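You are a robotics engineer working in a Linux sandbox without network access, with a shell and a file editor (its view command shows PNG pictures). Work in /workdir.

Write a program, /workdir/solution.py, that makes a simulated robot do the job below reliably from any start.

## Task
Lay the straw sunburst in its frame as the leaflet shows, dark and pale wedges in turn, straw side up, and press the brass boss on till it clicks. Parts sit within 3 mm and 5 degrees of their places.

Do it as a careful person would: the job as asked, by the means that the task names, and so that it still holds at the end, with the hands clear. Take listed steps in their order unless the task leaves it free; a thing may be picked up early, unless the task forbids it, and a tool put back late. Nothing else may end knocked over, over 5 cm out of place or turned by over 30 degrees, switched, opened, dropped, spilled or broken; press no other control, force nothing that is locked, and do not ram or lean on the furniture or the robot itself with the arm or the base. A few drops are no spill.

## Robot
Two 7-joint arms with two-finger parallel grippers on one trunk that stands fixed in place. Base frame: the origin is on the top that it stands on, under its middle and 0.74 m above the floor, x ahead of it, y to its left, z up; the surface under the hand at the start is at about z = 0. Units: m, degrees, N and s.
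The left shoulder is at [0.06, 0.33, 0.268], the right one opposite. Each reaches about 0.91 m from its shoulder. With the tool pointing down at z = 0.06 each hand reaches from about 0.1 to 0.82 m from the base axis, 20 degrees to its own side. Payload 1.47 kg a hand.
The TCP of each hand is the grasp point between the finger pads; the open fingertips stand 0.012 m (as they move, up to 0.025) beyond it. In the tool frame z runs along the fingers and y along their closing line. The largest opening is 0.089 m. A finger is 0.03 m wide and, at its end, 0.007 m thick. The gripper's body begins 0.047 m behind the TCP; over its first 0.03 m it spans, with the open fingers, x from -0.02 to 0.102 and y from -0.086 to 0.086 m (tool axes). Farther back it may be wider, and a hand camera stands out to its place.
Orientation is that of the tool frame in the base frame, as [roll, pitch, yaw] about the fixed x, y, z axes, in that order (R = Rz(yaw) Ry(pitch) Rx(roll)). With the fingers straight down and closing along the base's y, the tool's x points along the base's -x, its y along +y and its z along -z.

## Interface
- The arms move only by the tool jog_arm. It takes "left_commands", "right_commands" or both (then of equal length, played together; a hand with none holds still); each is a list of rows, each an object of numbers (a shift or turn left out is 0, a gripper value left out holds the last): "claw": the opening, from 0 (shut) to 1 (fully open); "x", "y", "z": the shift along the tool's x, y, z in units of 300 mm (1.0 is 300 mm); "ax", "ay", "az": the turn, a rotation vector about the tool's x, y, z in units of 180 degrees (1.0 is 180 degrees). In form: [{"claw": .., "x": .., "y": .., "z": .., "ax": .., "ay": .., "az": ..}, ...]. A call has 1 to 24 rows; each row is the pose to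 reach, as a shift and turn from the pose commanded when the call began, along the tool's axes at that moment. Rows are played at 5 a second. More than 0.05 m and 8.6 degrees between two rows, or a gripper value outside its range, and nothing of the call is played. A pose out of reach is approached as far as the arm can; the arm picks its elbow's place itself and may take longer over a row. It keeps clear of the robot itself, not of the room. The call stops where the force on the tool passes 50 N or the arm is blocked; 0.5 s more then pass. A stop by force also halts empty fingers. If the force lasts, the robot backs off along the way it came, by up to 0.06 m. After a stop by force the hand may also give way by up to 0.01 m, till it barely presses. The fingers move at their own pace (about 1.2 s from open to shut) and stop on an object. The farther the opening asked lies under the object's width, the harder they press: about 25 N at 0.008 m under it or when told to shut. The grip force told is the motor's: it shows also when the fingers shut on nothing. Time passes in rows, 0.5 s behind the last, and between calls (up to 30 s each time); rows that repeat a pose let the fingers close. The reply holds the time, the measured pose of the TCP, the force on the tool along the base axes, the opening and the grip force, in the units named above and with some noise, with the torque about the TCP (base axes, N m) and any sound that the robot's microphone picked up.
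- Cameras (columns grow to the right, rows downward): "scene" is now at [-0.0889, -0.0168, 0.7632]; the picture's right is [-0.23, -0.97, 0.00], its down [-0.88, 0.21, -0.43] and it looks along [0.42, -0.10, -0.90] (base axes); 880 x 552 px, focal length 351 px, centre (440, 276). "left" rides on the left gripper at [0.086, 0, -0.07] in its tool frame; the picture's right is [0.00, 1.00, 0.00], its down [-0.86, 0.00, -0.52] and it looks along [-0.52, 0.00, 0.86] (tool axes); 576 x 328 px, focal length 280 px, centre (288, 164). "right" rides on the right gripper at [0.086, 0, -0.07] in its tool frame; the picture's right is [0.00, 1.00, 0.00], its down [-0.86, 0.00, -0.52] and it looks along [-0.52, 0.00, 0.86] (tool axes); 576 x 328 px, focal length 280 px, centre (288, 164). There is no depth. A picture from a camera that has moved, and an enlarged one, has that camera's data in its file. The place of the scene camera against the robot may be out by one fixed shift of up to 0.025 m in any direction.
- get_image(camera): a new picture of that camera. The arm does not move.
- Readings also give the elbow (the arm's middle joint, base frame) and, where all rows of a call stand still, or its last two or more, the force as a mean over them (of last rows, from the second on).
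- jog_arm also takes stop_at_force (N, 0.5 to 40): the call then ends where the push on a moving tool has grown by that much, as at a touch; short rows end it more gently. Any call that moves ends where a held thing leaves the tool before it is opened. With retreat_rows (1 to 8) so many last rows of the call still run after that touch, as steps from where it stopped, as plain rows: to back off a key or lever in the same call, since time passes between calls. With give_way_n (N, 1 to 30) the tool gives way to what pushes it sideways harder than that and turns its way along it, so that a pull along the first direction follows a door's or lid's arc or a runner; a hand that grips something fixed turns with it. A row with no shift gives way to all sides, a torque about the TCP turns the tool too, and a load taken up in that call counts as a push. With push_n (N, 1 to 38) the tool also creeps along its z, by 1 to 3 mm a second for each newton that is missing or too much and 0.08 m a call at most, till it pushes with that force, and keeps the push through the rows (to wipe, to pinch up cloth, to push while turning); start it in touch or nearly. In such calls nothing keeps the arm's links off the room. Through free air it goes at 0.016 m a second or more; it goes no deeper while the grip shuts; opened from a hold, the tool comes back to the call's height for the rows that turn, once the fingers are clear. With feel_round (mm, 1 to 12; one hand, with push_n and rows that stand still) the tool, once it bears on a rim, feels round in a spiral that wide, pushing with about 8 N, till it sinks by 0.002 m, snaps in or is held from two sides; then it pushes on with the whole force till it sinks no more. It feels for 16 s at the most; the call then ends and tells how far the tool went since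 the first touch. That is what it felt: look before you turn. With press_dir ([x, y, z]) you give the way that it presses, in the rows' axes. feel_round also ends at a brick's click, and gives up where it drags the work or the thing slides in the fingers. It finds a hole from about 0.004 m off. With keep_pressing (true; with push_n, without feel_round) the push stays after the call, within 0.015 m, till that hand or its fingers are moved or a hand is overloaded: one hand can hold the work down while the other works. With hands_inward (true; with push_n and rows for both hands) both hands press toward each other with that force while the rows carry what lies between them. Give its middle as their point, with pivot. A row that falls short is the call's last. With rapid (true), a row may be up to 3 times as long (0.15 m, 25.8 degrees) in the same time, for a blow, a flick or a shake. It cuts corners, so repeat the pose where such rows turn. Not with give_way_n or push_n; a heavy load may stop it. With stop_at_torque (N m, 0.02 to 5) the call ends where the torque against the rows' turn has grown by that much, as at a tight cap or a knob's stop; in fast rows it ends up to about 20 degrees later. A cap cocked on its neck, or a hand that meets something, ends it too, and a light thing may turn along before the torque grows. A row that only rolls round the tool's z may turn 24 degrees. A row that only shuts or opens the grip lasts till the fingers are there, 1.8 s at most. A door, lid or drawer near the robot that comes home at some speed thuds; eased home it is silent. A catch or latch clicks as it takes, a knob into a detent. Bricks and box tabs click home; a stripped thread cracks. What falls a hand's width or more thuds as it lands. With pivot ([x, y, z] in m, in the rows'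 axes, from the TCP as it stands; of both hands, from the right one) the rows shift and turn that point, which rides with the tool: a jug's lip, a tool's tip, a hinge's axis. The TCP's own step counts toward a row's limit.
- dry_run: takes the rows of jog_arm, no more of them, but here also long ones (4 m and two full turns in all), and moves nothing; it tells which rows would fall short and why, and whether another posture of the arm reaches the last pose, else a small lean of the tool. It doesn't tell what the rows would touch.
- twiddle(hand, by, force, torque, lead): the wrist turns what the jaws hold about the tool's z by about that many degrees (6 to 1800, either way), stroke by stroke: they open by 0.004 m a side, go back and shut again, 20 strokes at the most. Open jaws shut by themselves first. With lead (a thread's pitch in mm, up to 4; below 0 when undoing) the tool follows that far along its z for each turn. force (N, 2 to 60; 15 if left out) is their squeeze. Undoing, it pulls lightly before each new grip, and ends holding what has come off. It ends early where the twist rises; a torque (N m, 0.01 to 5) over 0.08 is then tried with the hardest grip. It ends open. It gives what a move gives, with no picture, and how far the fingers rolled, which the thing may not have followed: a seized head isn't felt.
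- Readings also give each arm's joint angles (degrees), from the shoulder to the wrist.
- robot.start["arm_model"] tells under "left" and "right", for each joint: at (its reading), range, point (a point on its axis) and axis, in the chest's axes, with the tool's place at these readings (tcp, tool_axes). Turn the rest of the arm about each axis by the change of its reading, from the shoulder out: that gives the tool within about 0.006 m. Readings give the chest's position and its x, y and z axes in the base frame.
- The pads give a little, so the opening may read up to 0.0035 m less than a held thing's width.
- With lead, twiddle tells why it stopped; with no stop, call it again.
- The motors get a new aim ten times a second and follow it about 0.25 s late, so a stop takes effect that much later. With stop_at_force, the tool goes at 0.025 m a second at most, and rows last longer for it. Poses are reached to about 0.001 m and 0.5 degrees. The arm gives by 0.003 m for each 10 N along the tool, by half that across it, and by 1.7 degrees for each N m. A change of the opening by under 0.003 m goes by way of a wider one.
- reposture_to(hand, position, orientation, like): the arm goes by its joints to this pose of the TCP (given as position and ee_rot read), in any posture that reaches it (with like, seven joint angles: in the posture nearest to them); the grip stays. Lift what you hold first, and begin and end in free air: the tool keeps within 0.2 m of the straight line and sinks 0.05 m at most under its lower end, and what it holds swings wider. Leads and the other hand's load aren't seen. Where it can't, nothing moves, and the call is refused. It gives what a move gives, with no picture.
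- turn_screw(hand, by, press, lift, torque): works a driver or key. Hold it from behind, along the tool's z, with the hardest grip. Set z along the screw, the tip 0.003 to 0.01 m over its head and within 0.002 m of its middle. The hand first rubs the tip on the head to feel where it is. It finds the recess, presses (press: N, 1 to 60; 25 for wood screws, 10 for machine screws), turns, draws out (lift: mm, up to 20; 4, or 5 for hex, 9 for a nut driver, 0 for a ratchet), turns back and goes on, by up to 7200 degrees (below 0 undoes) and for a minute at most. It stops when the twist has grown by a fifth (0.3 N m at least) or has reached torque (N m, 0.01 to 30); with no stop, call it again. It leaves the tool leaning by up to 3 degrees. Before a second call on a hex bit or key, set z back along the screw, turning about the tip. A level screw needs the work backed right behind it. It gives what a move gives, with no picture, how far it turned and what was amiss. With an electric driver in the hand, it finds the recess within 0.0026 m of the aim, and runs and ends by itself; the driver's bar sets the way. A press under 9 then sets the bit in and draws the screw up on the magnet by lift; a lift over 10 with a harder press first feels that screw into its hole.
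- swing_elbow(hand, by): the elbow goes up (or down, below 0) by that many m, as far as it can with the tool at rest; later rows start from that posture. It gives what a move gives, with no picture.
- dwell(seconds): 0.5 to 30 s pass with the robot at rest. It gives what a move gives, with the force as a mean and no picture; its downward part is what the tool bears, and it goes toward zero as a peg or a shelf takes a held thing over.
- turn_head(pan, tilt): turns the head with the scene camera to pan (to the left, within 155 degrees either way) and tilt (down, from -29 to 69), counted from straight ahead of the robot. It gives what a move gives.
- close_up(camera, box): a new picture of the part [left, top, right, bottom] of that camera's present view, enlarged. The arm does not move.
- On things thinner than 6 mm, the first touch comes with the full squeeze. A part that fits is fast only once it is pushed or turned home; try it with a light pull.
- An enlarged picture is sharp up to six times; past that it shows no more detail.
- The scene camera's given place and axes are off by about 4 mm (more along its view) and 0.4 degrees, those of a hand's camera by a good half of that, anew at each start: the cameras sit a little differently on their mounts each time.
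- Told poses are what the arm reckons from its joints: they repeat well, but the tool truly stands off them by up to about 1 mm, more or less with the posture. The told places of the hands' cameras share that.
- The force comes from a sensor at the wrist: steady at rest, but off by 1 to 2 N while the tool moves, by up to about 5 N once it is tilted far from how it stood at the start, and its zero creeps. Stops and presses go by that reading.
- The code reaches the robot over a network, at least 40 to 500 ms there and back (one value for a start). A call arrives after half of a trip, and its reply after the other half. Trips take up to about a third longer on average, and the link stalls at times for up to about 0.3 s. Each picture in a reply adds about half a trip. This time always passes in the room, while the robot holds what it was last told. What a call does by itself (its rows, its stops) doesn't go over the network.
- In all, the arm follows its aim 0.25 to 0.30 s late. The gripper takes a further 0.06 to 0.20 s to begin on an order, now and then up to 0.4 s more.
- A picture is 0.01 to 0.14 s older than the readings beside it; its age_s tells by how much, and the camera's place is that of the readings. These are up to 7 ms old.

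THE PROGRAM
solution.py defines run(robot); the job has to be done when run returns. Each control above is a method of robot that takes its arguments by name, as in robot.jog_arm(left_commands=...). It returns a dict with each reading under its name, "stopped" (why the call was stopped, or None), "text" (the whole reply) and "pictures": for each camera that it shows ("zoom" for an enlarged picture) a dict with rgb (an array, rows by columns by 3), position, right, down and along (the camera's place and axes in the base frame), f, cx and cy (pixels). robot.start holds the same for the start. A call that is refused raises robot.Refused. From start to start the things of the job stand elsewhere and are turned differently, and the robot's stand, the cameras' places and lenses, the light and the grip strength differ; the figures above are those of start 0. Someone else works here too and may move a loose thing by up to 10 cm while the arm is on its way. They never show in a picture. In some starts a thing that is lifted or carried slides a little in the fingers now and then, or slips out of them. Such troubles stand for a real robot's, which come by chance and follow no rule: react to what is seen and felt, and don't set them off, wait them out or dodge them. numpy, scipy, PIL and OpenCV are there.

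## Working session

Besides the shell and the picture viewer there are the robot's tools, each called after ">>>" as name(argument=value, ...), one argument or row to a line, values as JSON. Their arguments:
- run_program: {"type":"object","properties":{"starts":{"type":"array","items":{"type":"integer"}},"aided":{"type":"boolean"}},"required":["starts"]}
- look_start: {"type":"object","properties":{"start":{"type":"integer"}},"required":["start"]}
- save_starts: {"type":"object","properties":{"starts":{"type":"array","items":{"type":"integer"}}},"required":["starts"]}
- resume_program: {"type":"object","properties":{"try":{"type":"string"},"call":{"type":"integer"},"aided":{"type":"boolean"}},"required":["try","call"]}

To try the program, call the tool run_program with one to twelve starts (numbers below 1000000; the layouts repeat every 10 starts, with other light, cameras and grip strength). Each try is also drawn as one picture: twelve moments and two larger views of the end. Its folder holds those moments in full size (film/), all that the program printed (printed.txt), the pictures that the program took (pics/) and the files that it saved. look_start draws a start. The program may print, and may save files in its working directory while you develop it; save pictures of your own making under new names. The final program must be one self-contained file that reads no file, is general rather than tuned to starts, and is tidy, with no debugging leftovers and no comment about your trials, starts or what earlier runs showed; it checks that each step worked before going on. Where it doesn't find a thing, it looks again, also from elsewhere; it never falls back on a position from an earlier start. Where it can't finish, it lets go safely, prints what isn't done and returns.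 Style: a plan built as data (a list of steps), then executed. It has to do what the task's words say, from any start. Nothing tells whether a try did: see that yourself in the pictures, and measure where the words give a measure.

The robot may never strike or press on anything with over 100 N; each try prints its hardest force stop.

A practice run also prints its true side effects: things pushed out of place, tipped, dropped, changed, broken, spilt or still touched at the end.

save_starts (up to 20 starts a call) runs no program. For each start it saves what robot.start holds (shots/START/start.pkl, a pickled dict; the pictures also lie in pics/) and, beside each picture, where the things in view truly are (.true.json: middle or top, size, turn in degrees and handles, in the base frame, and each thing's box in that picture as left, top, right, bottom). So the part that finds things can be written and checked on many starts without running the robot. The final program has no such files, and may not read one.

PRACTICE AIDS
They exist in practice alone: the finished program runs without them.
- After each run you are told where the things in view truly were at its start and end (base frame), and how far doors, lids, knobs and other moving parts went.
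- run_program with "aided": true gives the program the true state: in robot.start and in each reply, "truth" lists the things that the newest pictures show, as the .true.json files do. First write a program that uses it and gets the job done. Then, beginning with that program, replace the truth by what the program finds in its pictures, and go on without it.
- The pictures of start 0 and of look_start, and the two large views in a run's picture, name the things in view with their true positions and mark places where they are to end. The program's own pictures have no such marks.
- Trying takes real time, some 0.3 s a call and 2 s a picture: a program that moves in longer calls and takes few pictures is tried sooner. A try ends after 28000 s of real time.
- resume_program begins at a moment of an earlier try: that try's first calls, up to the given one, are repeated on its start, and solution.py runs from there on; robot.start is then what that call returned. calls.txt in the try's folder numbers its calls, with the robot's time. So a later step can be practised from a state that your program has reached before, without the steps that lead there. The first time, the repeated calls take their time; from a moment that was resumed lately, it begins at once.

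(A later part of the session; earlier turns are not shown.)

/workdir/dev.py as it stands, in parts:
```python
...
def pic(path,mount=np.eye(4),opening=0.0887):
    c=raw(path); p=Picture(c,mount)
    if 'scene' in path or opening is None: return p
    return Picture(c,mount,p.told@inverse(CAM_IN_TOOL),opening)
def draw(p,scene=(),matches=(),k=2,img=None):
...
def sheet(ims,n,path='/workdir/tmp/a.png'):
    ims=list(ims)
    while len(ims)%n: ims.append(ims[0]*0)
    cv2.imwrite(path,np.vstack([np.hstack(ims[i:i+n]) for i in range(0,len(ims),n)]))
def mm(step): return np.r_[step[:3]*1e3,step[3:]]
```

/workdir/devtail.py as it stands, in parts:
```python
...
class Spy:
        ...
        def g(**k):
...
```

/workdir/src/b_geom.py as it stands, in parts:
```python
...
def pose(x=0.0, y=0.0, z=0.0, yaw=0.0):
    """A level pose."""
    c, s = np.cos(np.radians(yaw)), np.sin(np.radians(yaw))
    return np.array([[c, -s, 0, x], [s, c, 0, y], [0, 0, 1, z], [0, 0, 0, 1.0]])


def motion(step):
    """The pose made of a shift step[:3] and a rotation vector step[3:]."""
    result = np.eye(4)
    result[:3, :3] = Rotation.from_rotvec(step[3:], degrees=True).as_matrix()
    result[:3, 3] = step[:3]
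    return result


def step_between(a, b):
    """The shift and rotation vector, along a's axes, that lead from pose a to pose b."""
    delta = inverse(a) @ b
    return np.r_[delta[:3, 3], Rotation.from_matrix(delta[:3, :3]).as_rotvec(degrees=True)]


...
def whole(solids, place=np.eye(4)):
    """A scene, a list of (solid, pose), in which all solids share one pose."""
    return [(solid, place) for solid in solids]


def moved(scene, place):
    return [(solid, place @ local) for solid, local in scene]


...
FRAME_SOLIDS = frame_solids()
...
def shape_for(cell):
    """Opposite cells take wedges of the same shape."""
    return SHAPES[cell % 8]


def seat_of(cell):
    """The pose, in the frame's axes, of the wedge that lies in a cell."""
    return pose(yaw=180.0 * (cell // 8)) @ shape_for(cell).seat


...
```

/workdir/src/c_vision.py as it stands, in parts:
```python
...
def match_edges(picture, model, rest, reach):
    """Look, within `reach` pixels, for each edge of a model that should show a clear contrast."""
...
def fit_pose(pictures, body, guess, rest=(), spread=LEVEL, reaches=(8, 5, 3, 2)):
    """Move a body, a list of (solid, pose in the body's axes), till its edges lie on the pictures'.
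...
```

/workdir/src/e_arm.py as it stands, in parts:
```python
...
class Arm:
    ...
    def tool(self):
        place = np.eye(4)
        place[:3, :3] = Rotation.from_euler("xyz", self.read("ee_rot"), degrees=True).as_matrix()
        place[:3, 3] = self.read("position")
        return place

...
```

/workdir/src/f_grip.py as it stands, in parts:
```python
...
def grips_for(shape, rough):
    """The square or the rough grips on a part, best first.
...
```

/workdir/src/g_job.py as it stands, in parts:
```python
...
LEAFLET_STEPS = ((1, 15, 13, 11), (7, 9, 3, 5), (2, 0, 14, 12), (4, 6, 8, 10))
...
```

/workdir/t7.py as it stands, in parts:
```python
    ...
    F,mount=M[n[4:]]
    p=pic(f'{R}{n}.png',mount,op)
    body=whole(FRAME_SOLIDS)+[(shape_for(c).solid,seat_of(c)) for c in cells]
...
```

>>> run_program(
  starts=[0],
  aided=true,
)

```text
start 0: the program ran to its end; ended at 1732 s after 885 calls; force stops 0; side effects: none; picture: runs/014_start0/film.png
truly, at the start (base frame, m): thin dark wedge middle [0.468, 0.401, 0.005], turned -178.0 degrees; thick pale wedge middle [0.199, -0.431, 0.009], turned -15.0 degrees; thin dark wedge middle [0.428, -0.459, 0.005], turned -161.0 degrees; thick pale wedge middle [0.41, 0.067, 0.009], turned 180.0 degrees; thick pale wedge middle [0.208, 0.318, 0.009], turned 62.0 degrees; thin dark wedge middle [0.527, 0.174, 0.005], turned -153.0 degrees; thick pale wedge middle [0.487, -0.601, 0.009], turned 75.0 degrees; thin dark wedge middle [0.459, -0.278, 0.005], turned -101.0 degrees; thick pale wedge middle [0.391, 0.274, 0.009], turned 178.0 degrees; thin dark wedge middle [0.159, 0.15, 0.005], turned -6.0 degrees; thick pale wedge middle [0.314, -0.381, 0.009], turned 86.0 degrees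; thin dark wedge middle [0.418, 0.166, 0.005], turned -96.0 degrees; thick pale wedge middle [0.11, -0.625, 0.009], turned 175.0 degrees; thin dark wedge middle [0.061, -0.167, 0.005], turned 140.0 degrees; thick pale wedge middle [0.219, 0.042, 0.009], turned -50.0 degrees; brass boss middle [0.45, -0.005, 0.009], turned -142.0 degrees
truly, at the end (base frame, m): thin dark wedge middle [0.336, -0.06, 0.014], turned 67.0 degrees; thick pale wedge middle [0.3, -0.216, 0.018], turned -90.0 degrees; thin dark wedge middle [0.264, -0.06, 0.014], turned 113.0 degrees; thick pale wedge middle [0.246, -0.073, 0.018], turned 130.0 degrees; thin dark wedge middle [0.356, -0.176, 0.014], turned -30.0 degrees; thick pale wedge middle [0.246, -0.139, 0.018], turned 180.0 degrees; thin dark wedge middle [0.357, -0.105, 0.014], turned 30.0 degrees; thick pale wedge middle [0.354, -0.072, 0.018], turned 50.0 degrees; thin dark wedge middle [0.264, -0.22, 0.014], turned -113.0 degrees; thick pale wedge middle [0.3, -0.065, 0.018], turned 90.0 degrees; thin dark wedge middle [0.336, -0.219, 0.014], turned -67.0 degrees; thick pale wedge middle [0.354, -0.207, 0.018], turned -50.0 degrees; thin dark wedge middle [0.244, -0.105, 0.014], turned 150.0 degrees; thick pale wedge middle [0.354, -0.141, 0.018], turned 0.0 degrees; thin dark wedge middle [0.243, -0.175, 0.014], turned -150.0 degrees; thick pale wedge middle [0.168, -0.083, 0.009], turned -73.0 degrees
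 #716 ] stock 2 found boss(450,-5,0,7;1.5)
[1391s #721 ] stock 2 found 
[1394s #723 ] stock 2 found 
[1397s #725 ] stock 2 found 
The wedge for cell 10: it isn't to be seen.
[1400s #727 ] stock 2 found 
[1407s #730 ] stock 2 found boss(449,-6,0,-2;2.5)
[1407s #731 ] stock 2 found 
[1407s #732 ] stock 2 found 
[1416s #735 ] stock 2 found 
[1420s #737 ] stock 2 found 
[1423s #739 ] stock 2 found 
[1426s #741 ] stock 2 found 
[1431s #743 ] stock 2 found 
[1434s #745 ] stock 2 found boss(452,-7,0,-5;1.7)
[1447s #750 ] stock 2 found 
[1462s #755 ] stock 2 found boss(451,-5,0,6;1.6)
[1475s #760 ] stock 2 found 
[1478s #762 ] stock 2 found 
[1481s #764 ] stock 2 found 
The wedge for cell 10: it isn't to be seen.
[1482s #766 ] stock 2 found 
[1489s #769 ] stock 2 found boss(449,-6,0,0;2.5)
[1489s #770 ] stock 2 found 
[1489s #771 ] stock 2 found 
[1496s #774 ] stock 2 found 
[1500s #776 ] stock 2 found 
[1504s #778 ] stock 2 found 
[1507s #780 ] stock 2 found 
[1511s #782 ] stock 2 found 
[1515s #784 ] stock 2 found boss(452,-6,0,4;1.9)
[1527s #789 ] stock 2 found 
[1541s #794 ] stock 2 found boss(451,-6,0,-6;1.4)
[1554s #799 ] stock 2 found 
[1556s #801 ] stock 2 found 
[1560s #803 ] stock 2 found 
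The wedge for cell 10: it isn't to be seen.
[1563s #805 ] stock 2 found 
[1570s #808 ] stock 2 found boss(449,-6,0,-1;2.6)
[1570s #809 ] stock 2 found 
[1570s #810 ] stock 2 found 
[1579s #813 ] stock 2 found 
[1583s #815 ] stock 2 found 
[1586s #817 ] stock 2 found 
[1590s #819 ] stock 2 found 
[1594s #821 ] stock 2 found 
[1597s #823 ] stock 2 found boss(452,-7,0,2;1.9)
[1610s #828 ] stock 2 found 
[1624s #833 ] stock 2 found boss(451,-5,0,1;1.3)
[1636s #838 ] stock 2 found 
[1639s #840 ] stock 2 found 
[1642s #842 ] stock 2 found 
The wedge for cell 10: it isn't to be seen.
[1644s #844 ] stock 2 found 
[1651s #847 ] stock 2 found boss(450,-6,0,-2;2.5)
[1651s #848 ] stock 2 found 
[1651s #849 ] stock 2 found 
[1660s #852 ] stock 2 found 
[1664s #854 ] stock 2 found 
[1667s #856 ] stock 2 found 
[1670s #858 ] stock 2 found 
[1675s #860 ] stock 2 found 
[1678s #862 ] stock 2 found boss(452,-7,0,1;1.8)
[1689s #867 ] stock 2 found 
[1703s #872 ] stock 2 found boss(451,-6,0,1;1.5)
[1715s #877 ] stock 2 found 
[1719s #879 ] stock 2 found 
[1723s #881 ] stock 2 found 
The wedge for cell 10: it isn't to be seen.
[1725s #883 ] stock 2 found 
Stopped: all attempts failed. Not done: lay the pale wedge of cell 10; put the boss on; press the boss till it clicks; clear the hands.
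```

```bash
cd /workdir; cat > lg.sh <<'EOF'
#!/bin/bash
# lg.sh RUN : brief log
grep -v -E '\] (stock|frame|choices|no |fit )' runs/$1*/printed.txt | cut -c1-${2:-170}
EOF
chmod +x lg.sh; ./lg.sh 014 | grep -v -E 'chosen|part |gripped|held'
```

```text
[47s #18 ] calibrated left 0.8 4671 [ 300.59 -139.44    0.     -0.     -0.     -0.17] [ 0.54  0.19  4.84 -0.05 -0.01 -0.01]
[78s #29 ] calibrated right 0.86 4975 [ 300.54 -140.24   -0.     -0.     -0.     -0.21] [-0.2   0.82 -0.36  0.01 -0.03 -0.01]
[89s #35 ] ===== 1
[138s #60 ] down 0.3 [ 0.36 -0.02 -0.31  0.11  0.03 -0.08] [ 34.9   2.5   2.  151.1   0.1  26.8   7.2]
[143s #64 ] seated 1 0.87 79 [ 0.08 -0.15 -0.   -0.   -0.    0.17]
[143s #64 ] ===== 15
[192s #88 ] down 0.4 [ 0.5   0.07 -0.4  -0.03 -0.02 -0.27] [ 13.4  -2.6  16.5 157.5   1.9  25.1  57.6]
[198s #92 ] seated 15 0.79 73 [-0.2  -0.29 -0.    0.   -0.   -0.  ]
[198s #92 ] ===== 13
[218s #103 ]   >> jog_arm left hand out of reach, approached as far as the arm can: row 4 (row 4: the arm would meet the robot's body; short by 0.005 m and 0.0 degrees)
The wedge for cell 13: the fingers met something on the way down.
[256s #127 ] down 1.08 [ 0.68  0.01 -1.08  0.09  0.04  0.1 ] [ 44.   42.7  24.1  92.  -21.3  49.5   8.7]
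[261s #131 ] seated 13 0.96 125 [-0.21  0.12 -0.   -0.   -0.    0.03]
[261s #131 ] ===== 11
The wedge for cell 11: the fingers met something on the way down.
[322s #166 ] down -0.12 [ 0.32 -0.1   0.12 -0.3   0.01 -0.18] [ 10.1 -23.6  25.  175.5  21.5  28.  126.9]
[328s #170 ] seated 11 0.97 120 [ 0.53  0.12 -0.   -0.   -0.    0.33]
[328s #170 ] ===== 7
[369s #193 ] down 0.65 [ 0.07  0.48 -0.65  0.13 -0.26  0.07] [-57.5  50.7  94.9 158.9 -69.1  55.8 -53.6]
[374s #197 ] seated 7 1.0 90 [-0.48 -0.02 -0.   -0.   -0.    0.12]
[374s #197 ] ===== 9
[410s #212 ] aside [ 200.    160.      0.     -0.     -0.   -105.93] 38.16
[426s #215 ] put down -0.02
[478s #241 ] down -0.27 [ 0.17  0.12  0.27 -0.17  0.17 -0.1 ] [ 55.4  28.7  15.3 113.1 -11.1  39.5 -73.6]
[483s #245 ] seated 9 1.0 90 [ 0.23  0.11 -0.    0.   -0.    0.12]
[483s #245 ] ===== 3
The wedge for cell 3: it isn't where it was.
[550s #278 ] down 0.23 [ 0.06  0.78 -0.24  0.4   0.12  0.17] [ 32.4  21.8  23.7 125.6 -16.8  35.4 -44.7]
[556s #282 ] seated 3 0.92 187 [ 0.03 -0.31 -0.   -0.    0.   -0.07]
[556s #282 ] ===== 5
[610s #308 ] down 0.35 [ 0.11  0.31 -0.35  0.12 -0.02  0.08] [ 36.7  -1.5  15.4 156.3   1.4  25.  -61.8]
[616s #312 ] seated 5 1.0 125 [0.47 0.35 0.   0.   0.   0.11]
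[616s #312 ] ===== 2
[654s #334 ] down 0.67 [ 0.22  0.4  -0.67  0.17  0.27  0.23] [ 31.3   4.4   9.1 147.2  -1.   28.2  -8.5]
[659s #338 ] seated 2 0.91 121 [-0.29  0.36 -0.   -0.   -0.   -0.01]
[659s #338 ] ===== 0
[714s #364 ] down -0.23 [ 0.3   0.37  0.24  0.   -0.06  0.03] [ 14.3  -2.9  20.1 156.8   0.2  24.3  34.1]
[719s #368 ] seated 0 1.0 57 [ 0.52 -0.62  0.    0.    0.   -0.02]
[719s #368 ] ===== 14
[755s #388 ] down 0.37 [ 0.43 -0.08 -0.36 -0.   -0.03  0.03] [  3.1  -6.6  22.5 159.9   4.5  26.2  71.5]
[760s #392 ] seated 14 1.0 31 [ 0.12 -0.42  0.    0.   -0.   -0.23]
[760s #392 ] ===== 12
[779s #403 ] aside [ 300.   -460.      0.      0.      0.    -28.42] 114.43
[788s #405 ] put down 0.14
[827s #430 ] down -1.12 [ 0.32 -0.14  1.12 -0.09  0.29  0.14] [  1.3 -17.6  29.7 169.2  16.9  27.6 105.5]
[832s #434 ] seated 12 1.0 100 [ 0.34 -0.16 -0.   -0.   -0.   -0.42]
[832s #434 ] ===== 4
The wedge for cell 4: it has slid too far in the fingers.
[867s #452 ] aside [300.   180.     0.     0.     0.   148.25] 44.11
[877s #454 ] put down 3.19
The wedge for cell 4: it has slid too far in the fingers.
[908s #474 ] aside [300.   180.     0.     0.     0.   148.31] 43.74
[916s #476 ] put down 1.78
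[954s #500 ] down -0.62 [ 0.15  0.03  0.62  0.13 -0.14  0.27] [ 33.1  17.7  25.2 130.5 -14.   34.  -21.1]
[960s #504 ] seated 4 0.98 113 [-1.43  0.37 -0.    0.   -0.   -0.04]
[960s #504 ] ===== 6
[1008s #530 ] down 2.38 [ 0.1   0.34 -2.37  0.19  0.07 -0.02] [ 36.9  -7.9  16.4 160.8   7.1  26.7 -83.4]
[1022s #539 ] down 1.07 [ 0.57 -0.49 -1.06 -0.1  -0.01 -0.08] [ 37.1  -7.9  16.3 161.2   7.3  26.2 -83.5]
[1027s #543 ] seated 6 1.0 38 [-0.5   0.32  0.   -0.    0.   -0.13]
[1027s #543 ] ===== 8
[1054s #555 ] aside [340.   320.     0.    -0.     0.    -2.01] 161.36
[1063s #557 ] put down 0.32
[1106s #583 ] down -0.08 [ 0.27  0.02  0.09 -0.06  0.33  0.44] [  45.1   25.3   22.6  118.6  -12.4   39.2 -106.2]
[1112s #587 ] seated 8 1.0 74 [ 0.77 -0.52  0.    0.    0.   -0.02]
[1112s #587 ] ===== 10
[1150s #604 ] fallen [ 235.74 -145.62   41.24    0.05    0.33 -108.01]
The wedge for cell 10: it isn't to be seen.
The wedge for cell 10: it isn't to be seen.
The wedge for cell 10: it isn't to be seen.
The wedge for cell 10: it isn't to be seen.
The wedge for cell 10: it isn't to be seen.
The wedge for cell 10: it isn't to be seen.
The wedge for cell 10: it isn't to be seen.
Stopped: all attempts failed. Not done: lay the pale wedge of cell 10; put the boss on; press the boss till it clicks; clear the hands.
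```

```bash
cd /workdir; ls runs; grep -n '===== 10' runs/014_start0/printed.txt; sed -n "$(grep -n '===== 10' runs/014_start0/printed.txt | cut -d: -f1),+32p" runs/014_start0/printed.txt | cut -c1-200; sed -n '586,612p' runs/014_start0/calls.txt; ls runs/014_start0/pics/*.png | wc -l; ls -la --time-style=full-iso runs/014_start0/pics/*.png | awk '{print $7,$9}' | sed -n '1~20p'
```

```text
002_start1
003_start0
004_start0
005_start0
006_start0
007_start0
008_start0
009_start0
010_start1
011_start1
012_start0
013_start0
014_start0
364:[1112s #587 ] ===== 10
[1112s #587 ] ===== 10
[1112s #587 ] part pale wedge 2 [223.25  37.75   0.     0.     0.   -51.  ] 1.1
[1112s #587 ] choices right False 22
[1127s #592 ] chosen 1.5 (180, 0) grip [-15.     1.5  -36.49] open 12.0 twist -60.94
[1132s #594 ] stock 2 found 2(223,35,0,-50;0.7)
[1132s #594 ] fit 0.97 105 [-0.82 -0.13 -0.   -0.    0.    0.02]
[1132s #594 ] fit 0.97 105 [ 0.96 -1.9  -0.   -0.    0.    0.79]
[1132s #594 ] choices right False 22
[1132s #595 ] chosen 1.5 (180, 0) grip [-15.     1.5  -36.49] open 12.0 twist -61.71
[1144s #601 ] gripped 20.25 20.9 [-0.12  0.65  0.19  0.   -0.2   0.09] [ 44.6  10.3  22.6 142.1  -8.6  28.7 -55.2]
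[1148s #603 ]   >> jog_arm stopped in row 11 (right hand): the held thing left the tool; the commanded pose is now the measured one
The wedge for cell 10: the right arm stopped short (stopped in row 11 (right hand): the held thing left the tool; the commanded pose is now the measured one).
[1150s #604 ] fallen [ 235.74 -145.62   41.24    0.05    0.33 -108.01]
[1152s #607 ] stock 1 found 
[1159s #610 ] stock 1 found boss(450,-6,0,-2;2.5)
[1159s #611 ] stock 1 found 
[1159s #612 ] stock 1 found 
[1168s #615 ] stock 1 found 
[1172s #617 ] stock 1 found 
[1175s #619 ] stock 1 found 
[1179s #621 ] stock 1 found 
[1182s #623 ] stock 1 found 
[1186s #625 ] stock 1 found 
[1198s #630 ] stock 1 found 
[1212s #635 ] stock 1 found boss(451,-6,0,-7;1.6)
[1225s #640 ] stock 1 found 
[1228s #642 ] stock 2 found boss(407,686,0,-5;5.4)
[1240s #647 ] stock 2 found boss(452,-6,0,-1;1.0)
The wedge for cell 10: it isn't to be seen.
[1242s #649 ] stock 2 found boss(452,-6,0,-3;1.0)
[1248s #652 ] stock 2 found boss(449,-6,0,-1;2.6)
[1248s #653 ] stock 2 found 
[1248s #654 ] stock 2 found 
586 1111.6 s jog_arm
587 1112.0 s get_image
588 1118.4 s jog_arm
589 1120.2 s jog_arm
590 1123.7 s reposture_to
591 1127.3 s reposture_to
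592 1127.6 s dry_run
593 1132.2 s jog_arm
594 1132.6 s get_image
595 1133.4 s dry_run
596 1134.9 s jog_arm
597 1136.2 s jog_arm
598 1137.5 s jog_arm
599 1138.7 s jog_arm
600 1141.5 s jog_arm
601 1143.5 s jog_arm
602 1145.3 s jog_arm
603 1148.2 s jog_arm
604 1149.5 s jog_arm
605 1150.7 s jog_arm
606 1152.0 s jog_arm
607 1152.4 s get_image
608 1155.7 s jog_arm
609 1159.2 s reposture_to
610 1159.6 s get_image
611 1160.2 s get_image
612 1160.8 s get_image
200
00:00:00.000000000 runs/014_start0/pics/000_left.png
00:00:00.000000000 runs/014_start0/pics/101_right.png
00:00:00.000000000 runs/014_start0/pics/240_right.png
00:00:00.000000000 runs/014_start0/pics/401_right.png
00:00:00.000000000 runs/014_start0/pics/548_left.png
00:00:00.000000000 runs/014_start0/pics/675_right.png
00:00:00.000000000 runs/014_start0/pics/734_right.png
00:00:00.000000000 runs/014_start0/pics/789_scene.png
00:00:00.000000000 runs/014_start0/pics/838_right.png
00:00:00.000000000 runs/014_start0/pics/894_right.png
```

View /workdir/runs/014_start0/film.png

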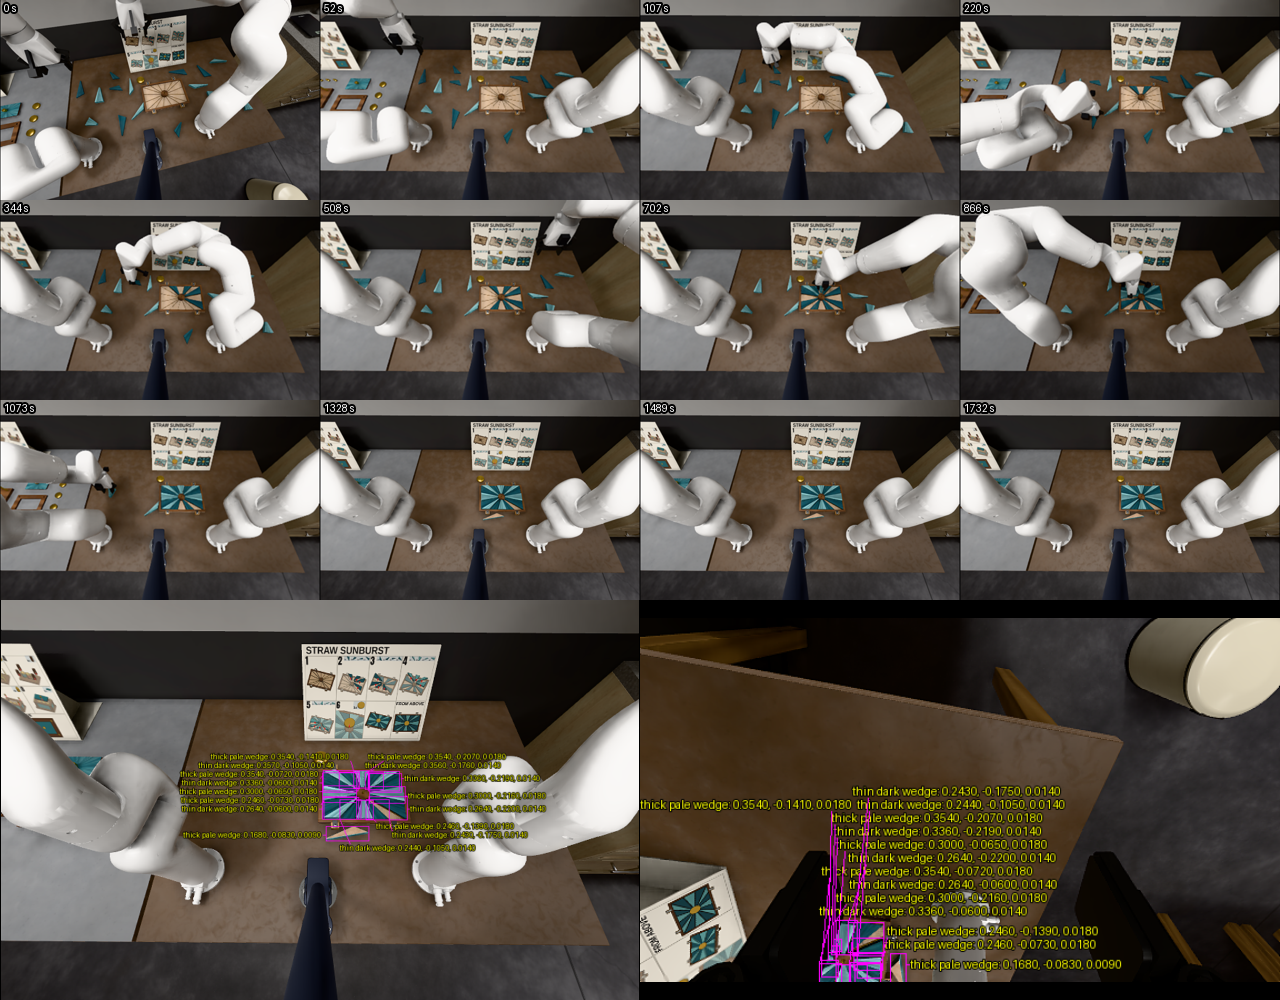

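```bash
cd /workdir; ls runs/014_start0/pics/*.png | awk -F/ '{print $4}' | awk '$0>"640" && $0<"760"' | tr '\n' ' '; python -c "
import cv2,numpy as np,glob
fs=sorted(glob.glob('runs/014_start0/pics/*.png'))
fs=[f for f in fs if 'scene' not in f and '660'<f.split('/')[-1]<'760']
ims=[cv2.putText(cv2.imread(f),f[-13:],(5,20),0,.6,(255,255,255)) for f in fs[:15]]
cv2.imwrite('tmp/a.png',np.vstack([np.hstack(ims[i:i+3]) for i in (0,3,6,9,12)]))"; sed -n "$(grep -n '===== 4' runs/014_start0/printed.txt | cut -d: -f1),+42p" runs/014_start0/printed.txt | grep -v -E 'stock|choices|fit ' | cut -c1-200
```

```text
642_left.png 650_right.png 663_right.png 666_scene.png 667_right.png 668_left.png 671_right.png 673_right.png 675_right.png 677_right.png 679_right.png 681_right.png 686_left.png 691_right.png 697_left.png 699_left.png 704_right.png 706_right.png 709_scene.png 710_right.png 711_left.png 714_right.png 716_right.png 718_right.png 720_right.png 722_right.png 724_right.png 729_left.png 734_right.png 739_left.png 741_left.png 744_left.png 746_left.png 749_scene.png 750_right.png 751_left.png 754_right.png 756_right.png 758_right.png [832s #434 ] ===== 4
[832s #434 ] part pale wedge 4 [376.5 275.    0.    0.    0.  178. ] 3.24
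[844s #438 ] chosen 1.5 (180, 0) grip [-15.    -0.   -35.77] open 12.0 twist -7.48
[846s #441 ] chosen 1.5 (180, 0) grip [-15.    -0.   -35.77] open 12.0 twist -7.63
[858s #447 ] gripped 35.89 35.6 [-0.25 -0.22 -0.63 -0.    0.1   0.16] [  3.2  -1.1   6.4 156.4   0.2  24.6   7.4]
[863s #450 ] held 0.83 76 [-1.97  0.07  3.08  0.02  3.12  0.07] tilt 3.14 op 35.6
[863s #450 ] frame 0.51 1080 [-0.5   0.12  0.07 -0.01 -0.03 -0.02]
The wedge for cell 4: it has slid too far in the fingers.
[867s #452 ] aside [300.   180.     0.     0.     0.   148.25] 44.11
[877s #454 ] put down 3.19
[884s #459 ] part pale wedge 4 [300.96 180.03   0.     0.     0.   147.75] 1.42
[884s #460 ] chosen 2.0 (180, 0) grip [-19.   -0.  -35.9] open 12.0 twist 0.35
[887s #463 ] chosen 2.0 (180, 0) grip [-19.   -0.  -35.9] open 12.0 twist 0.36
[898s #469 ] gripped 34.19 34.0 [-0.19 -0.45 -0.3   0.2  -0.   -0.02] [ 16.1  -7.4  17.1 163.3   4.8  23.8  -3.6]
[903s #472 ] held 0.74 64 [-1.77  0.48  1.3  -0.01  1.78  0.31] tilt 1.79 op 34.0
[903s #472 ] frame 0.56 1015 [-0.59 -0.05 -0.17 -0.01 -0.03  0.  ]
The wedge for cell 4: it has slid too far in the fingers.
[908s #474 ] aside [300.   180.     0.     0.     0.   148.31] 43.74
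[916s #476 ] put down 1.78
[924s #481 ] part pale wedge 4 [300.25 181.25   0.     0.     0.   148.25] 1.44
[924s #482 ] chosen 2.0 (180, 0) grip [-11.   -0.  -35.6] open 12.0 twist 0.01
[926s #485 ] chosen 2.0 (180, 0) grip [-11.   -0.  -35.6] open 12.0 twist 0.11
[936s #490 ] gripped 37.8 37.3 [ 0.35 -0.17 -0.2   0.2   0.1  -0.07] [ 16.6  -8.8  16.9 164.9   5.9  23.5  -4. ]
[941s #493 ] held 0.88 35 [ 1.99 -0.27 -0.55  0.02  0.08  0.03] tilt 0.22 op 37.3
[941s #493 ] frame 0.52 1193 [-0.24  0.05  0.11 -0.   -0.04  0.1 ]
[945s #496 ] held 0.82 32 [ 0.04 -0.   -0.2   0.   -0.12 -0.21] tilt 0.35 op 37.3
```

View /workdir/tmp/a.png

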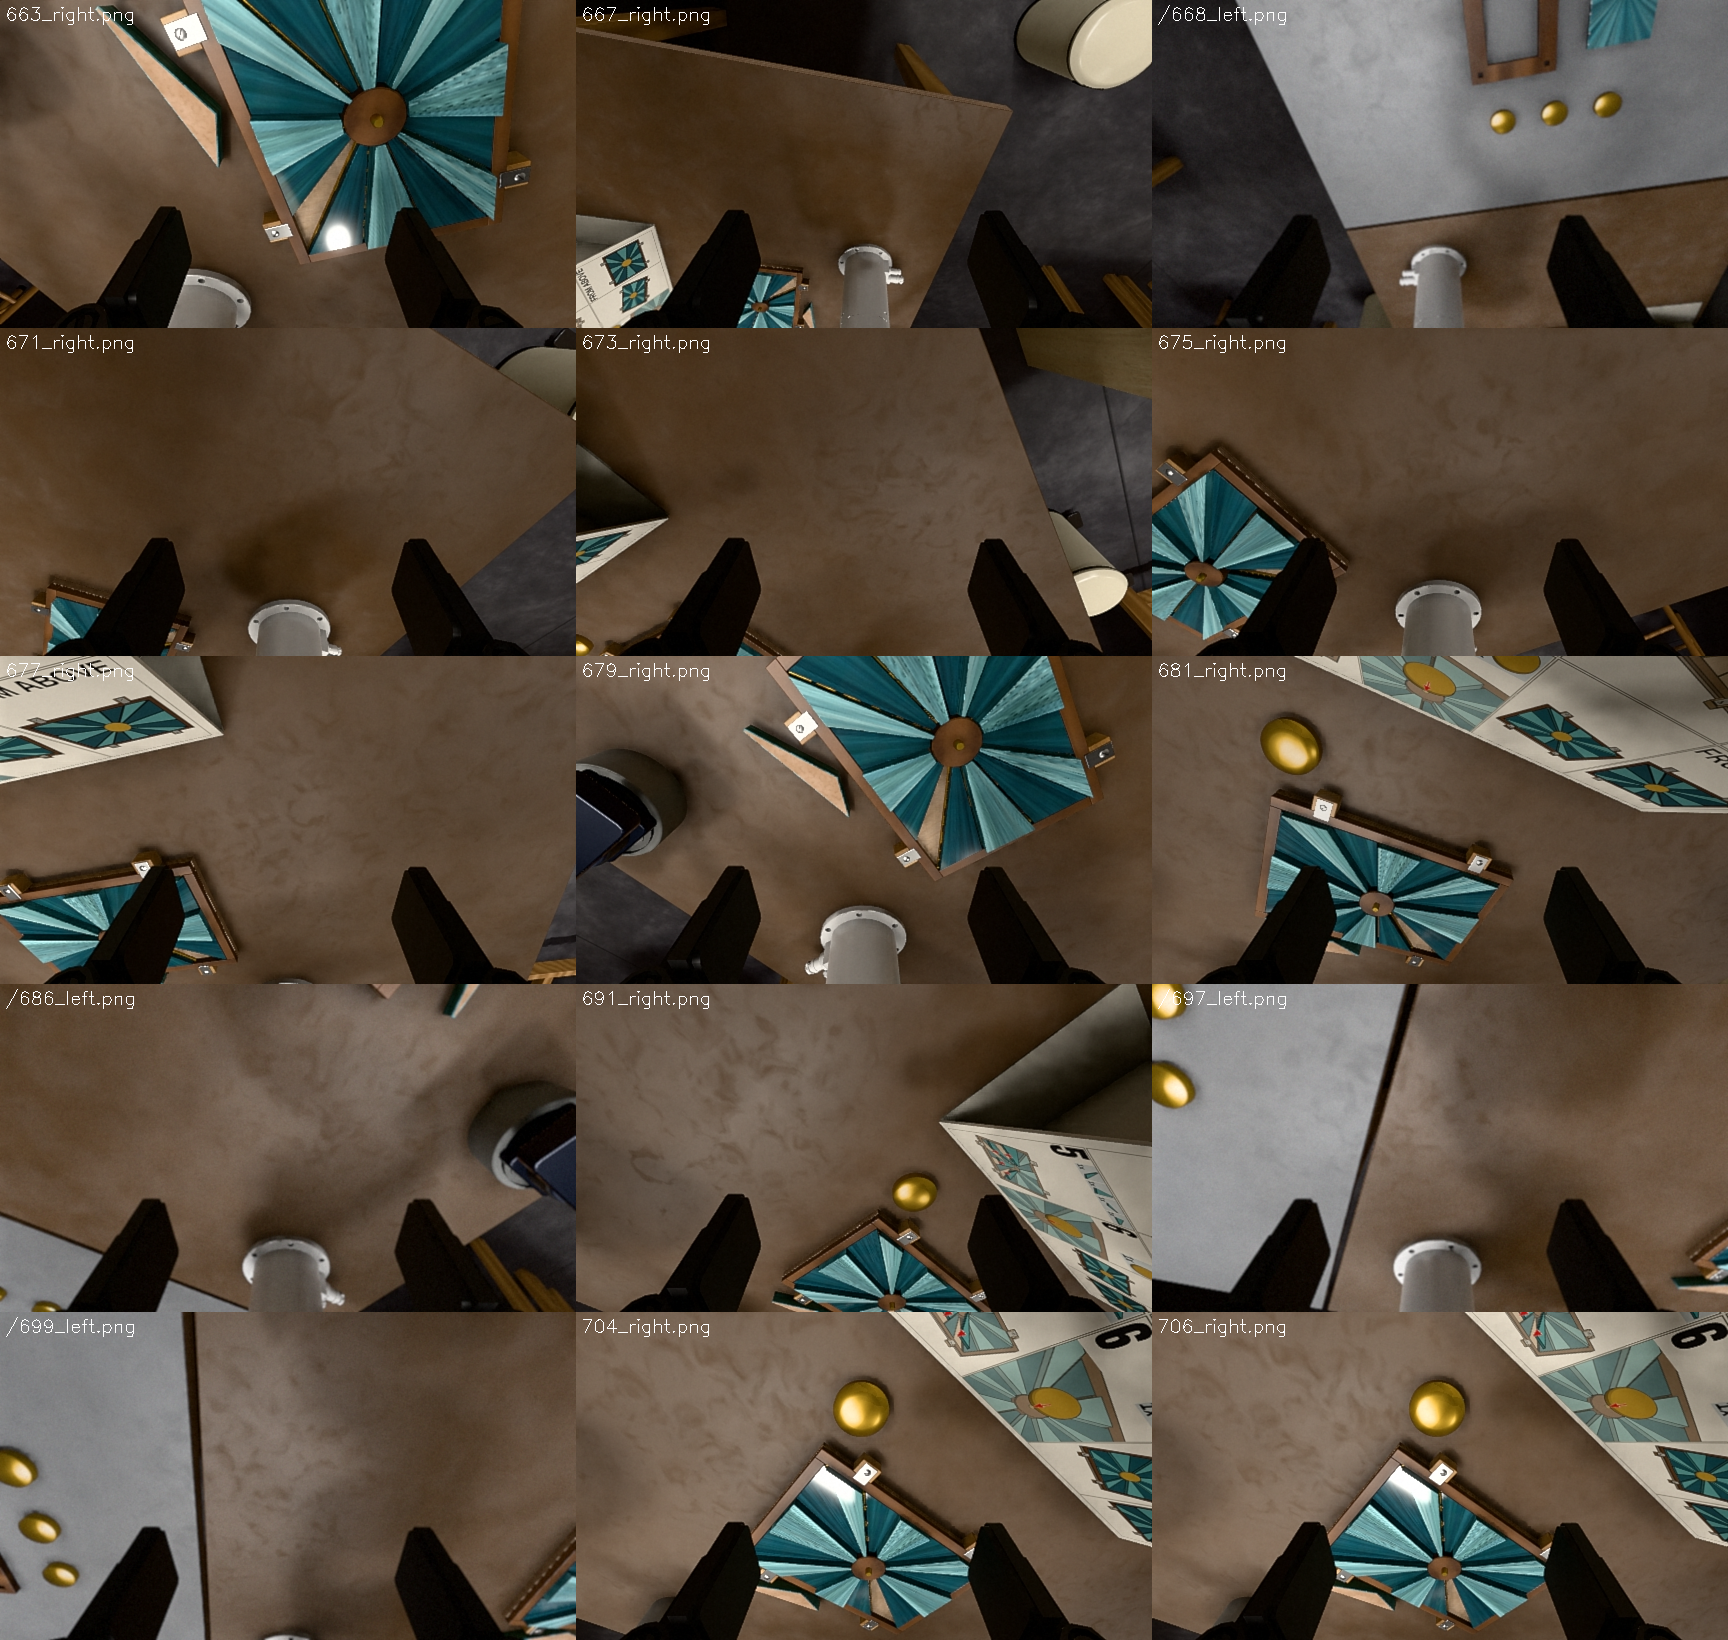

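```bash
cd /workdir; grep -E 'held|=====|gripped' runs/014_start0/printed.txt | cut -c1-110; ls runs/014_start0/pics/*.png | awk -F/ '{print $4}' | awk '$0>"370" && $0<"665"' | tr '\n' ' '
```

```text
[89s #35 ] ===== 1
[114s #47 ] gripped 28.33 28.8 [ 0.05 -0.74 -0.14 -0.2  -0.1   0.18] [  35.4   63.5   23.1   55.2  -22.6   64.
[123s #51 ] held 0.82 121 [-0.27 -0.46 -0.77  0.05  0.18 -0.25] tilt 0.15 op 28.8
[129s #56 ] held 0.86 107 [ 0.49 -0.05  0.3   0.03 -0.45  0.1 ] tilt 0.52 op 28.8
[143s #64 ] ===== 15
[165s #75 ] gripped 28.33 28.1 [-0.31 -0.34  0.26 -0.1   0.   -0.21] [-57.2  -7.7   6.3 166.    2.5  21.7 131.
[176s #79 ] held 0.84 123 [ 1.65 -0.18 -0.93 -0.04  0.91 -0.67] tilt 1.01 op 28.1
[183s #84 ] held 0.76 116 [-0.23  0.39  0.95 -0.02 -1.    0.22] tilt 0.99 op 28.1
[198s #92 ] ===== 13
[236s #116 ] gripped 34.32 34.7 [ 0.28 -0.23  0.39 -0.1   0.1  -0.08] [ 47.1 -27.5  24.4 181.   25.3  26.5  39
[241s #119 ] held 0.77 145 [ 3.06  0.54 -0.72 -0.01  0.43  0.37] tilt 0.47 op 33.1
[249s #124 ] held 0.81 165 [ 1.01 -0.19  0.34 -0.01 -0.39 -0.14] tilt 0.36 op 33.1
[261s #131 ] ===== 11
[304s #156 ] gripped 34.32 34.7 [ 0.32  0.11 -0.61  0.1   0.1  -0.18] [ -4.1  15.7  17.4 135.6  -9.8  29.7 129
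[308s #159 ] held 0.85 166 [-0.17  1.02 -0.19 -0.05  0.09  0.14] tilt 0.38 op 34.7
[312s #162 ] held 0.76 150 [ 0.24 -0.75 -0.45 -0.04 -0.12  0.01] tilt 0.44 op 34.7
[328s #170 ] ===== 7
[344s #180 ] gripped 28.33 28.8 [ 0.38 -0.02  0.06  0.3  -0.   -0.1 ] [ 31.3  48.   30.3  87.2 -28.6  52.3 166
[354s #184 ] held 0.92 131 [-0.72 -0.48 -0.5  -0.05  0.82 -0.25] tilt 0.92 op 28.8
[361s #189 ] held 0.84 103 [ 0.56 -0.1   0.66 -0.02 -0.55  0.3 ] tilt 0.37 op 28.8
[374s #197 ] ===== 9
[408s #211 ] gripped 28.33 28.8 [ 0.06  0.21 -0.26  0.03  0.   -0.44] [ 81.9 -30.4  24.8 180.5   3.7  40.4 138
[458s #231 ] gripped 33.85 33.7 [-0.33 -0.43 -0.17  0.2  -0.   -0.14] [ 46.  -23.2   6.4 179.4   6.   23.6 -59
[464s #234 ] held 0.93 129 [-1.01 -0.55 -0.32  0.05  0.44  0.92] tilt 0.54 op 33.7
[468s #237 ] held 0.78 120 [ 0.68  0.22 -0.42  0.03 -0.25  0.01] tilt 0.55 op 33.7
[483s #245 ] ===== 3
[528s #266 ] gripped 32.88 32.8 [-0.72 -0.12 -0.41  0.1   0.    0.11] [ -3.6  12.5  -5.6 139.8   2.3  27.8  -8
[534s #269 ] held 0.75 69 [ 6.62 -0.11  0.57  0.    0.39 -0.18] tilt 0.7 op 31.1
[542s #274 ] held 0.94 84 [-1.01  0.13 -0.43 -0.03  0.64  0.03] tilt 0.75 op 31.1
[556s #282 ] ===== 5
[585s #296 ] gripped 32.88 32.8 [-0.05 -0.6  -0.61 -0.   -0.    0.08] [-28.5   8.8   9.3 145.2  -3.2  26.1 144
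[596s #300 ] held 0.88 167 [ 0.01 -0.52  0.15  0.04  0.06 -0.04] tilt 0.38 op 32.8
[602s #304 ] held 0.87 172 [-0.22 -0.27  0.03  0.03  0.16  0.2 ] tilt 0.08 op 32.8
[616s #312 ] ===== 2
[632s #322 ] gripped 20.25 20.3 [-0.13 -0.02 -0.01  0.   -0.   -0.33] [  -9.4   26.9  -24.4  118.5   17.7   38
[639s #325 ] held 0.95 148 [ 0.55 -0.25 -0.27  0.02 -0.14 -0.78] tilt 0.18 op 20.3
[645s #330 ] held 0.96 161 [-0.59 -0.23  0.1   0.02  0.19  0.21] tilt 0.22 op 20.3
[659s #338 ] ===== 0
[684s #350 ] gripped 33.35 33.7 [0.52 0.3  0.26 0.2  0.1  0.45] [-71.6  -7.1  -7.7 163.4  -2.7  23.4 108.5]
[698s #355 ] held 0.62 76 [ 1.56 -0.09 -0.6  -0.02  1.13 -0.6 ] tilt 0.93 op 33.1
[706s #360 ] held 0.8 109 [ 0.16  0.06 -0.36  0.02  0.6  -0.12] tilt 0.54 op 33.1
[719s #368 ] ===== 14
[733s #376 ] gripped 20.25 20.3 [ 0.2   0.43  0.19 -0.1   0.3   0.36] [ 10.6 -17.  -29.8 170.9 -19.1  25.2 -85
[740s #379 ] held 0.84 133 [ 1.05  0.62 -0.5  -0.06  0.49 -0.08] tilt 0.39 op 20.3
[747s #384 ] held 0.96 165 [-0.64 -0.32 -0.08 -0.07 -0.15 -0.07] tilt 0.19 op 20.3
[760s #392 ] ===== 12
[778s #402 ] gripped 35.89 36.7 [-0.12 -0.34 -0.06  0.03  0.1  -0.48] [-19.9 -31.3 -21.5 180.7 -22.8  38.5  -3
[806s #418 ] gripped 35.89 36.7 [ 0.68  0.04  0.47  0.1  -0.1   0.14] [-13.2 -15.4 -18.9 170.9 -11.8  24.2   8
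[812s #421 ] held 0.94 159 [-0.25  0.27 -0.66 -0.03  0.46  0.16] tilt 0.36 op 36.7
[818s #426 ] held 0.88 156 [-0.46  0.07 -0.45 -0.03  0.31  0.04] tilt 0.28 op 36.7
[832s #434 ] ===== 4
[858s #447 ] gripped 35.89 35.6 [-0.25 -0.22 -0.63 -0.    0.1   0.16] [  3.2  -1.1   6.4 156.4   0.2  24.6   7
[863s #450 ] held 0.83 76 [-1.97  0.07  3.08  0.02  3.12  0.07] tilt 3.14 op 35.6
[898s #469 ] gripped 34.19 34.0 [-0.19 -0.45 -0.3   0.2  -0.   -0.02] [ 16.1  -7.4  17.1 163.3   4.8  23.8  -3
[903s #472 ] held 0.74 64 [-1.77  0.48  1.3  -0.01  1.78  0.31] tilt 1.79 op 34.0
[936s #490 ] gripped 37.8 37.3 [ 0.35 -0.17 -0.2   0.2   0.1  -0.07] [ 16.6  -8.8  16.9 164.9   5.9  23.5  -4.
[941s #493 ] held 0.88 35 [ 1.99 -0.27 -0.55  0.02  0.08  0.03] tilt 0.22 op 37.3
[945s #496 ] held 0.82 32 [ 0.04 -0.   -0.2   0.   -0.12 -0.21] tilt 0.35 op 37.3
[960s #504 ] ===== 6
[990s #518 ] gripped 20.25 20.3 [-0.1  -0.02 -0.51 -0.3   0.3   0.14] [  33.2   28.7   15.1  113.4  -10.8   39
[994s #521 ] held 0.91 136 [ 0.49 -0.49 -0.3  -0.02  0.48  0.07] tilt 0.61 op 20.3
[1000s #526 ] held 0.9 151 [-0.2   0.54 -0.15 -0.04  0.13 -0.03] tilt 0.34 op 20.3
[1010s #532 ] held 0.9 136 [-0.37 -0.1  -0.22 -0.04  0.33 -0.09] tilt 0.27 op 20.3
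[1014s #535 ] held 0.92 157 [ 0.36 -0.01 -0.33 -0.05 -0.14  0.16] tilt 0.18 op 20.3
[1027s #543 ] ===== 8
[1052s #554 ] gripped 33.35 36.7 [ 0.15  0.12 -0.23 -0.14  0.1  -0.08] [-12.6 -27.2  -5.3 179.4  19.8  46.7  2
[1081s #570 ] gripped 33.35 33.7 [-0.63 -0.35  0.06  0.1   0.4   0.39] [ -0.1 -14.4   2.5 170.7   1.4  23.3  -
[1089s #574 ] held 0.89 110 [-1.61 -0.8  -1.02 -0.01  0.83  0.72] tilt 1.03 op 33.7
[1097s #579 ] held 0.86 118 [-0.14  0.52  0.16 -0.02  0.28 -0.04] tilt 0.21 op 33.7
[1112s #587 ] ===== 10
[1144s #601 ] gripped 20.25 20.9 [-0.12  0.65  0.19  0.   -0.2   0.09] [ 44.6  10.3  22.6 142.1  -8.6  28.7 -5
[1148s #603 ]   >> jog_arm stopped in row 11 (right hand): the held thing left the tool; the commanded pose is
The wedge for cell 10: the right arm stopped short (stopped in row 11 (right hand): the held thing left the to
370_right.png 375_right.png 383_right.png 389_right.png 401_right.png 407_right.png 415_right.png 418_right.png 427_right.png 432_right.png 440_right.png 443_right.png 460_right.png 470_right.png 475_right.png 484_right.png 490_left.png 500_left.png 510_left.png 513_left.png 523_left.png 533_left.png 536_left.png 545_left.png 548_left.png 556_left.png 564_right.png 574_right.png 579_right.png 585_right.png 588_right.png 597_right.png 603_left.png 617_left.png 629_left.png 634_left.png 642_left.png 650_right.png 663_right.png 
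```

```bash
cd /workdir; cat > t8.py <<'EOF'
from dev import *
R='runs/014_start0/pics/'
M={'left':(pose(.30059,-.13944,0,-.17),motion([.00054,.00019,.00484,-.05,-.01,-.01])),'right':(pose(.30054,-.14024,0,-.21),motion([-.0002,.00082,-.00036,.01,-.03,-.01]))}
order=[c for s in LEAFLET_STEPS for c in s]
ims=[]
for n,op,cell,end,span in (('500_left',.0356,4,180,.03589),('523_left',.034,4,180,.03419),('545_left',.0373,4,180,.0378),('383_right',.0331,0,0,.03335)):
    F,mount=M[n[4:]]; p=pic(f'{R}{n}.png',mount,op)
    body=whole(FRAME_SOLIDS)+[(shape_for(c).solid,seat_of(c)) for c in order[:order.index(cell)]]
    sh=shape_for(cell); g=min((g for g in grips_for(sh,False) if g.attitude[0]==end),key=lambda g:abs(g.span-span))
    h=fit_pose([p],whole([sh.solid]),p.tool@g.held,moved(body,F),(0.003, 0.001, 0.001, 0.2, 0.8, 3.0)); rest=[(sh.solid,h.place)]
    print(n,'held',round(h.support,2),h.count,mm(step_between(p.tool@g.held,h.place)))
    ims.append(draw(p,[],[match_edges(p,rest,moved(body,F),3)],k=2))
sheet(ims,2)
EOF
python t8.py
```

```text
500_left held 0.86 59 [ 0.52  0.37 -0.15  0.    0.3   0.13]
523_left held 0.64 55 [ 0.61  0.41 -0.32  0.01  0.11  0.2 ]
545_left held 0.92 61 [ 1.92  0.2  -0.45  0.03 -0.03 -0.18]
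383_right held 0.06 6 [-2.29  0.64  0.07 -0.01  0.12 -3.55]
```

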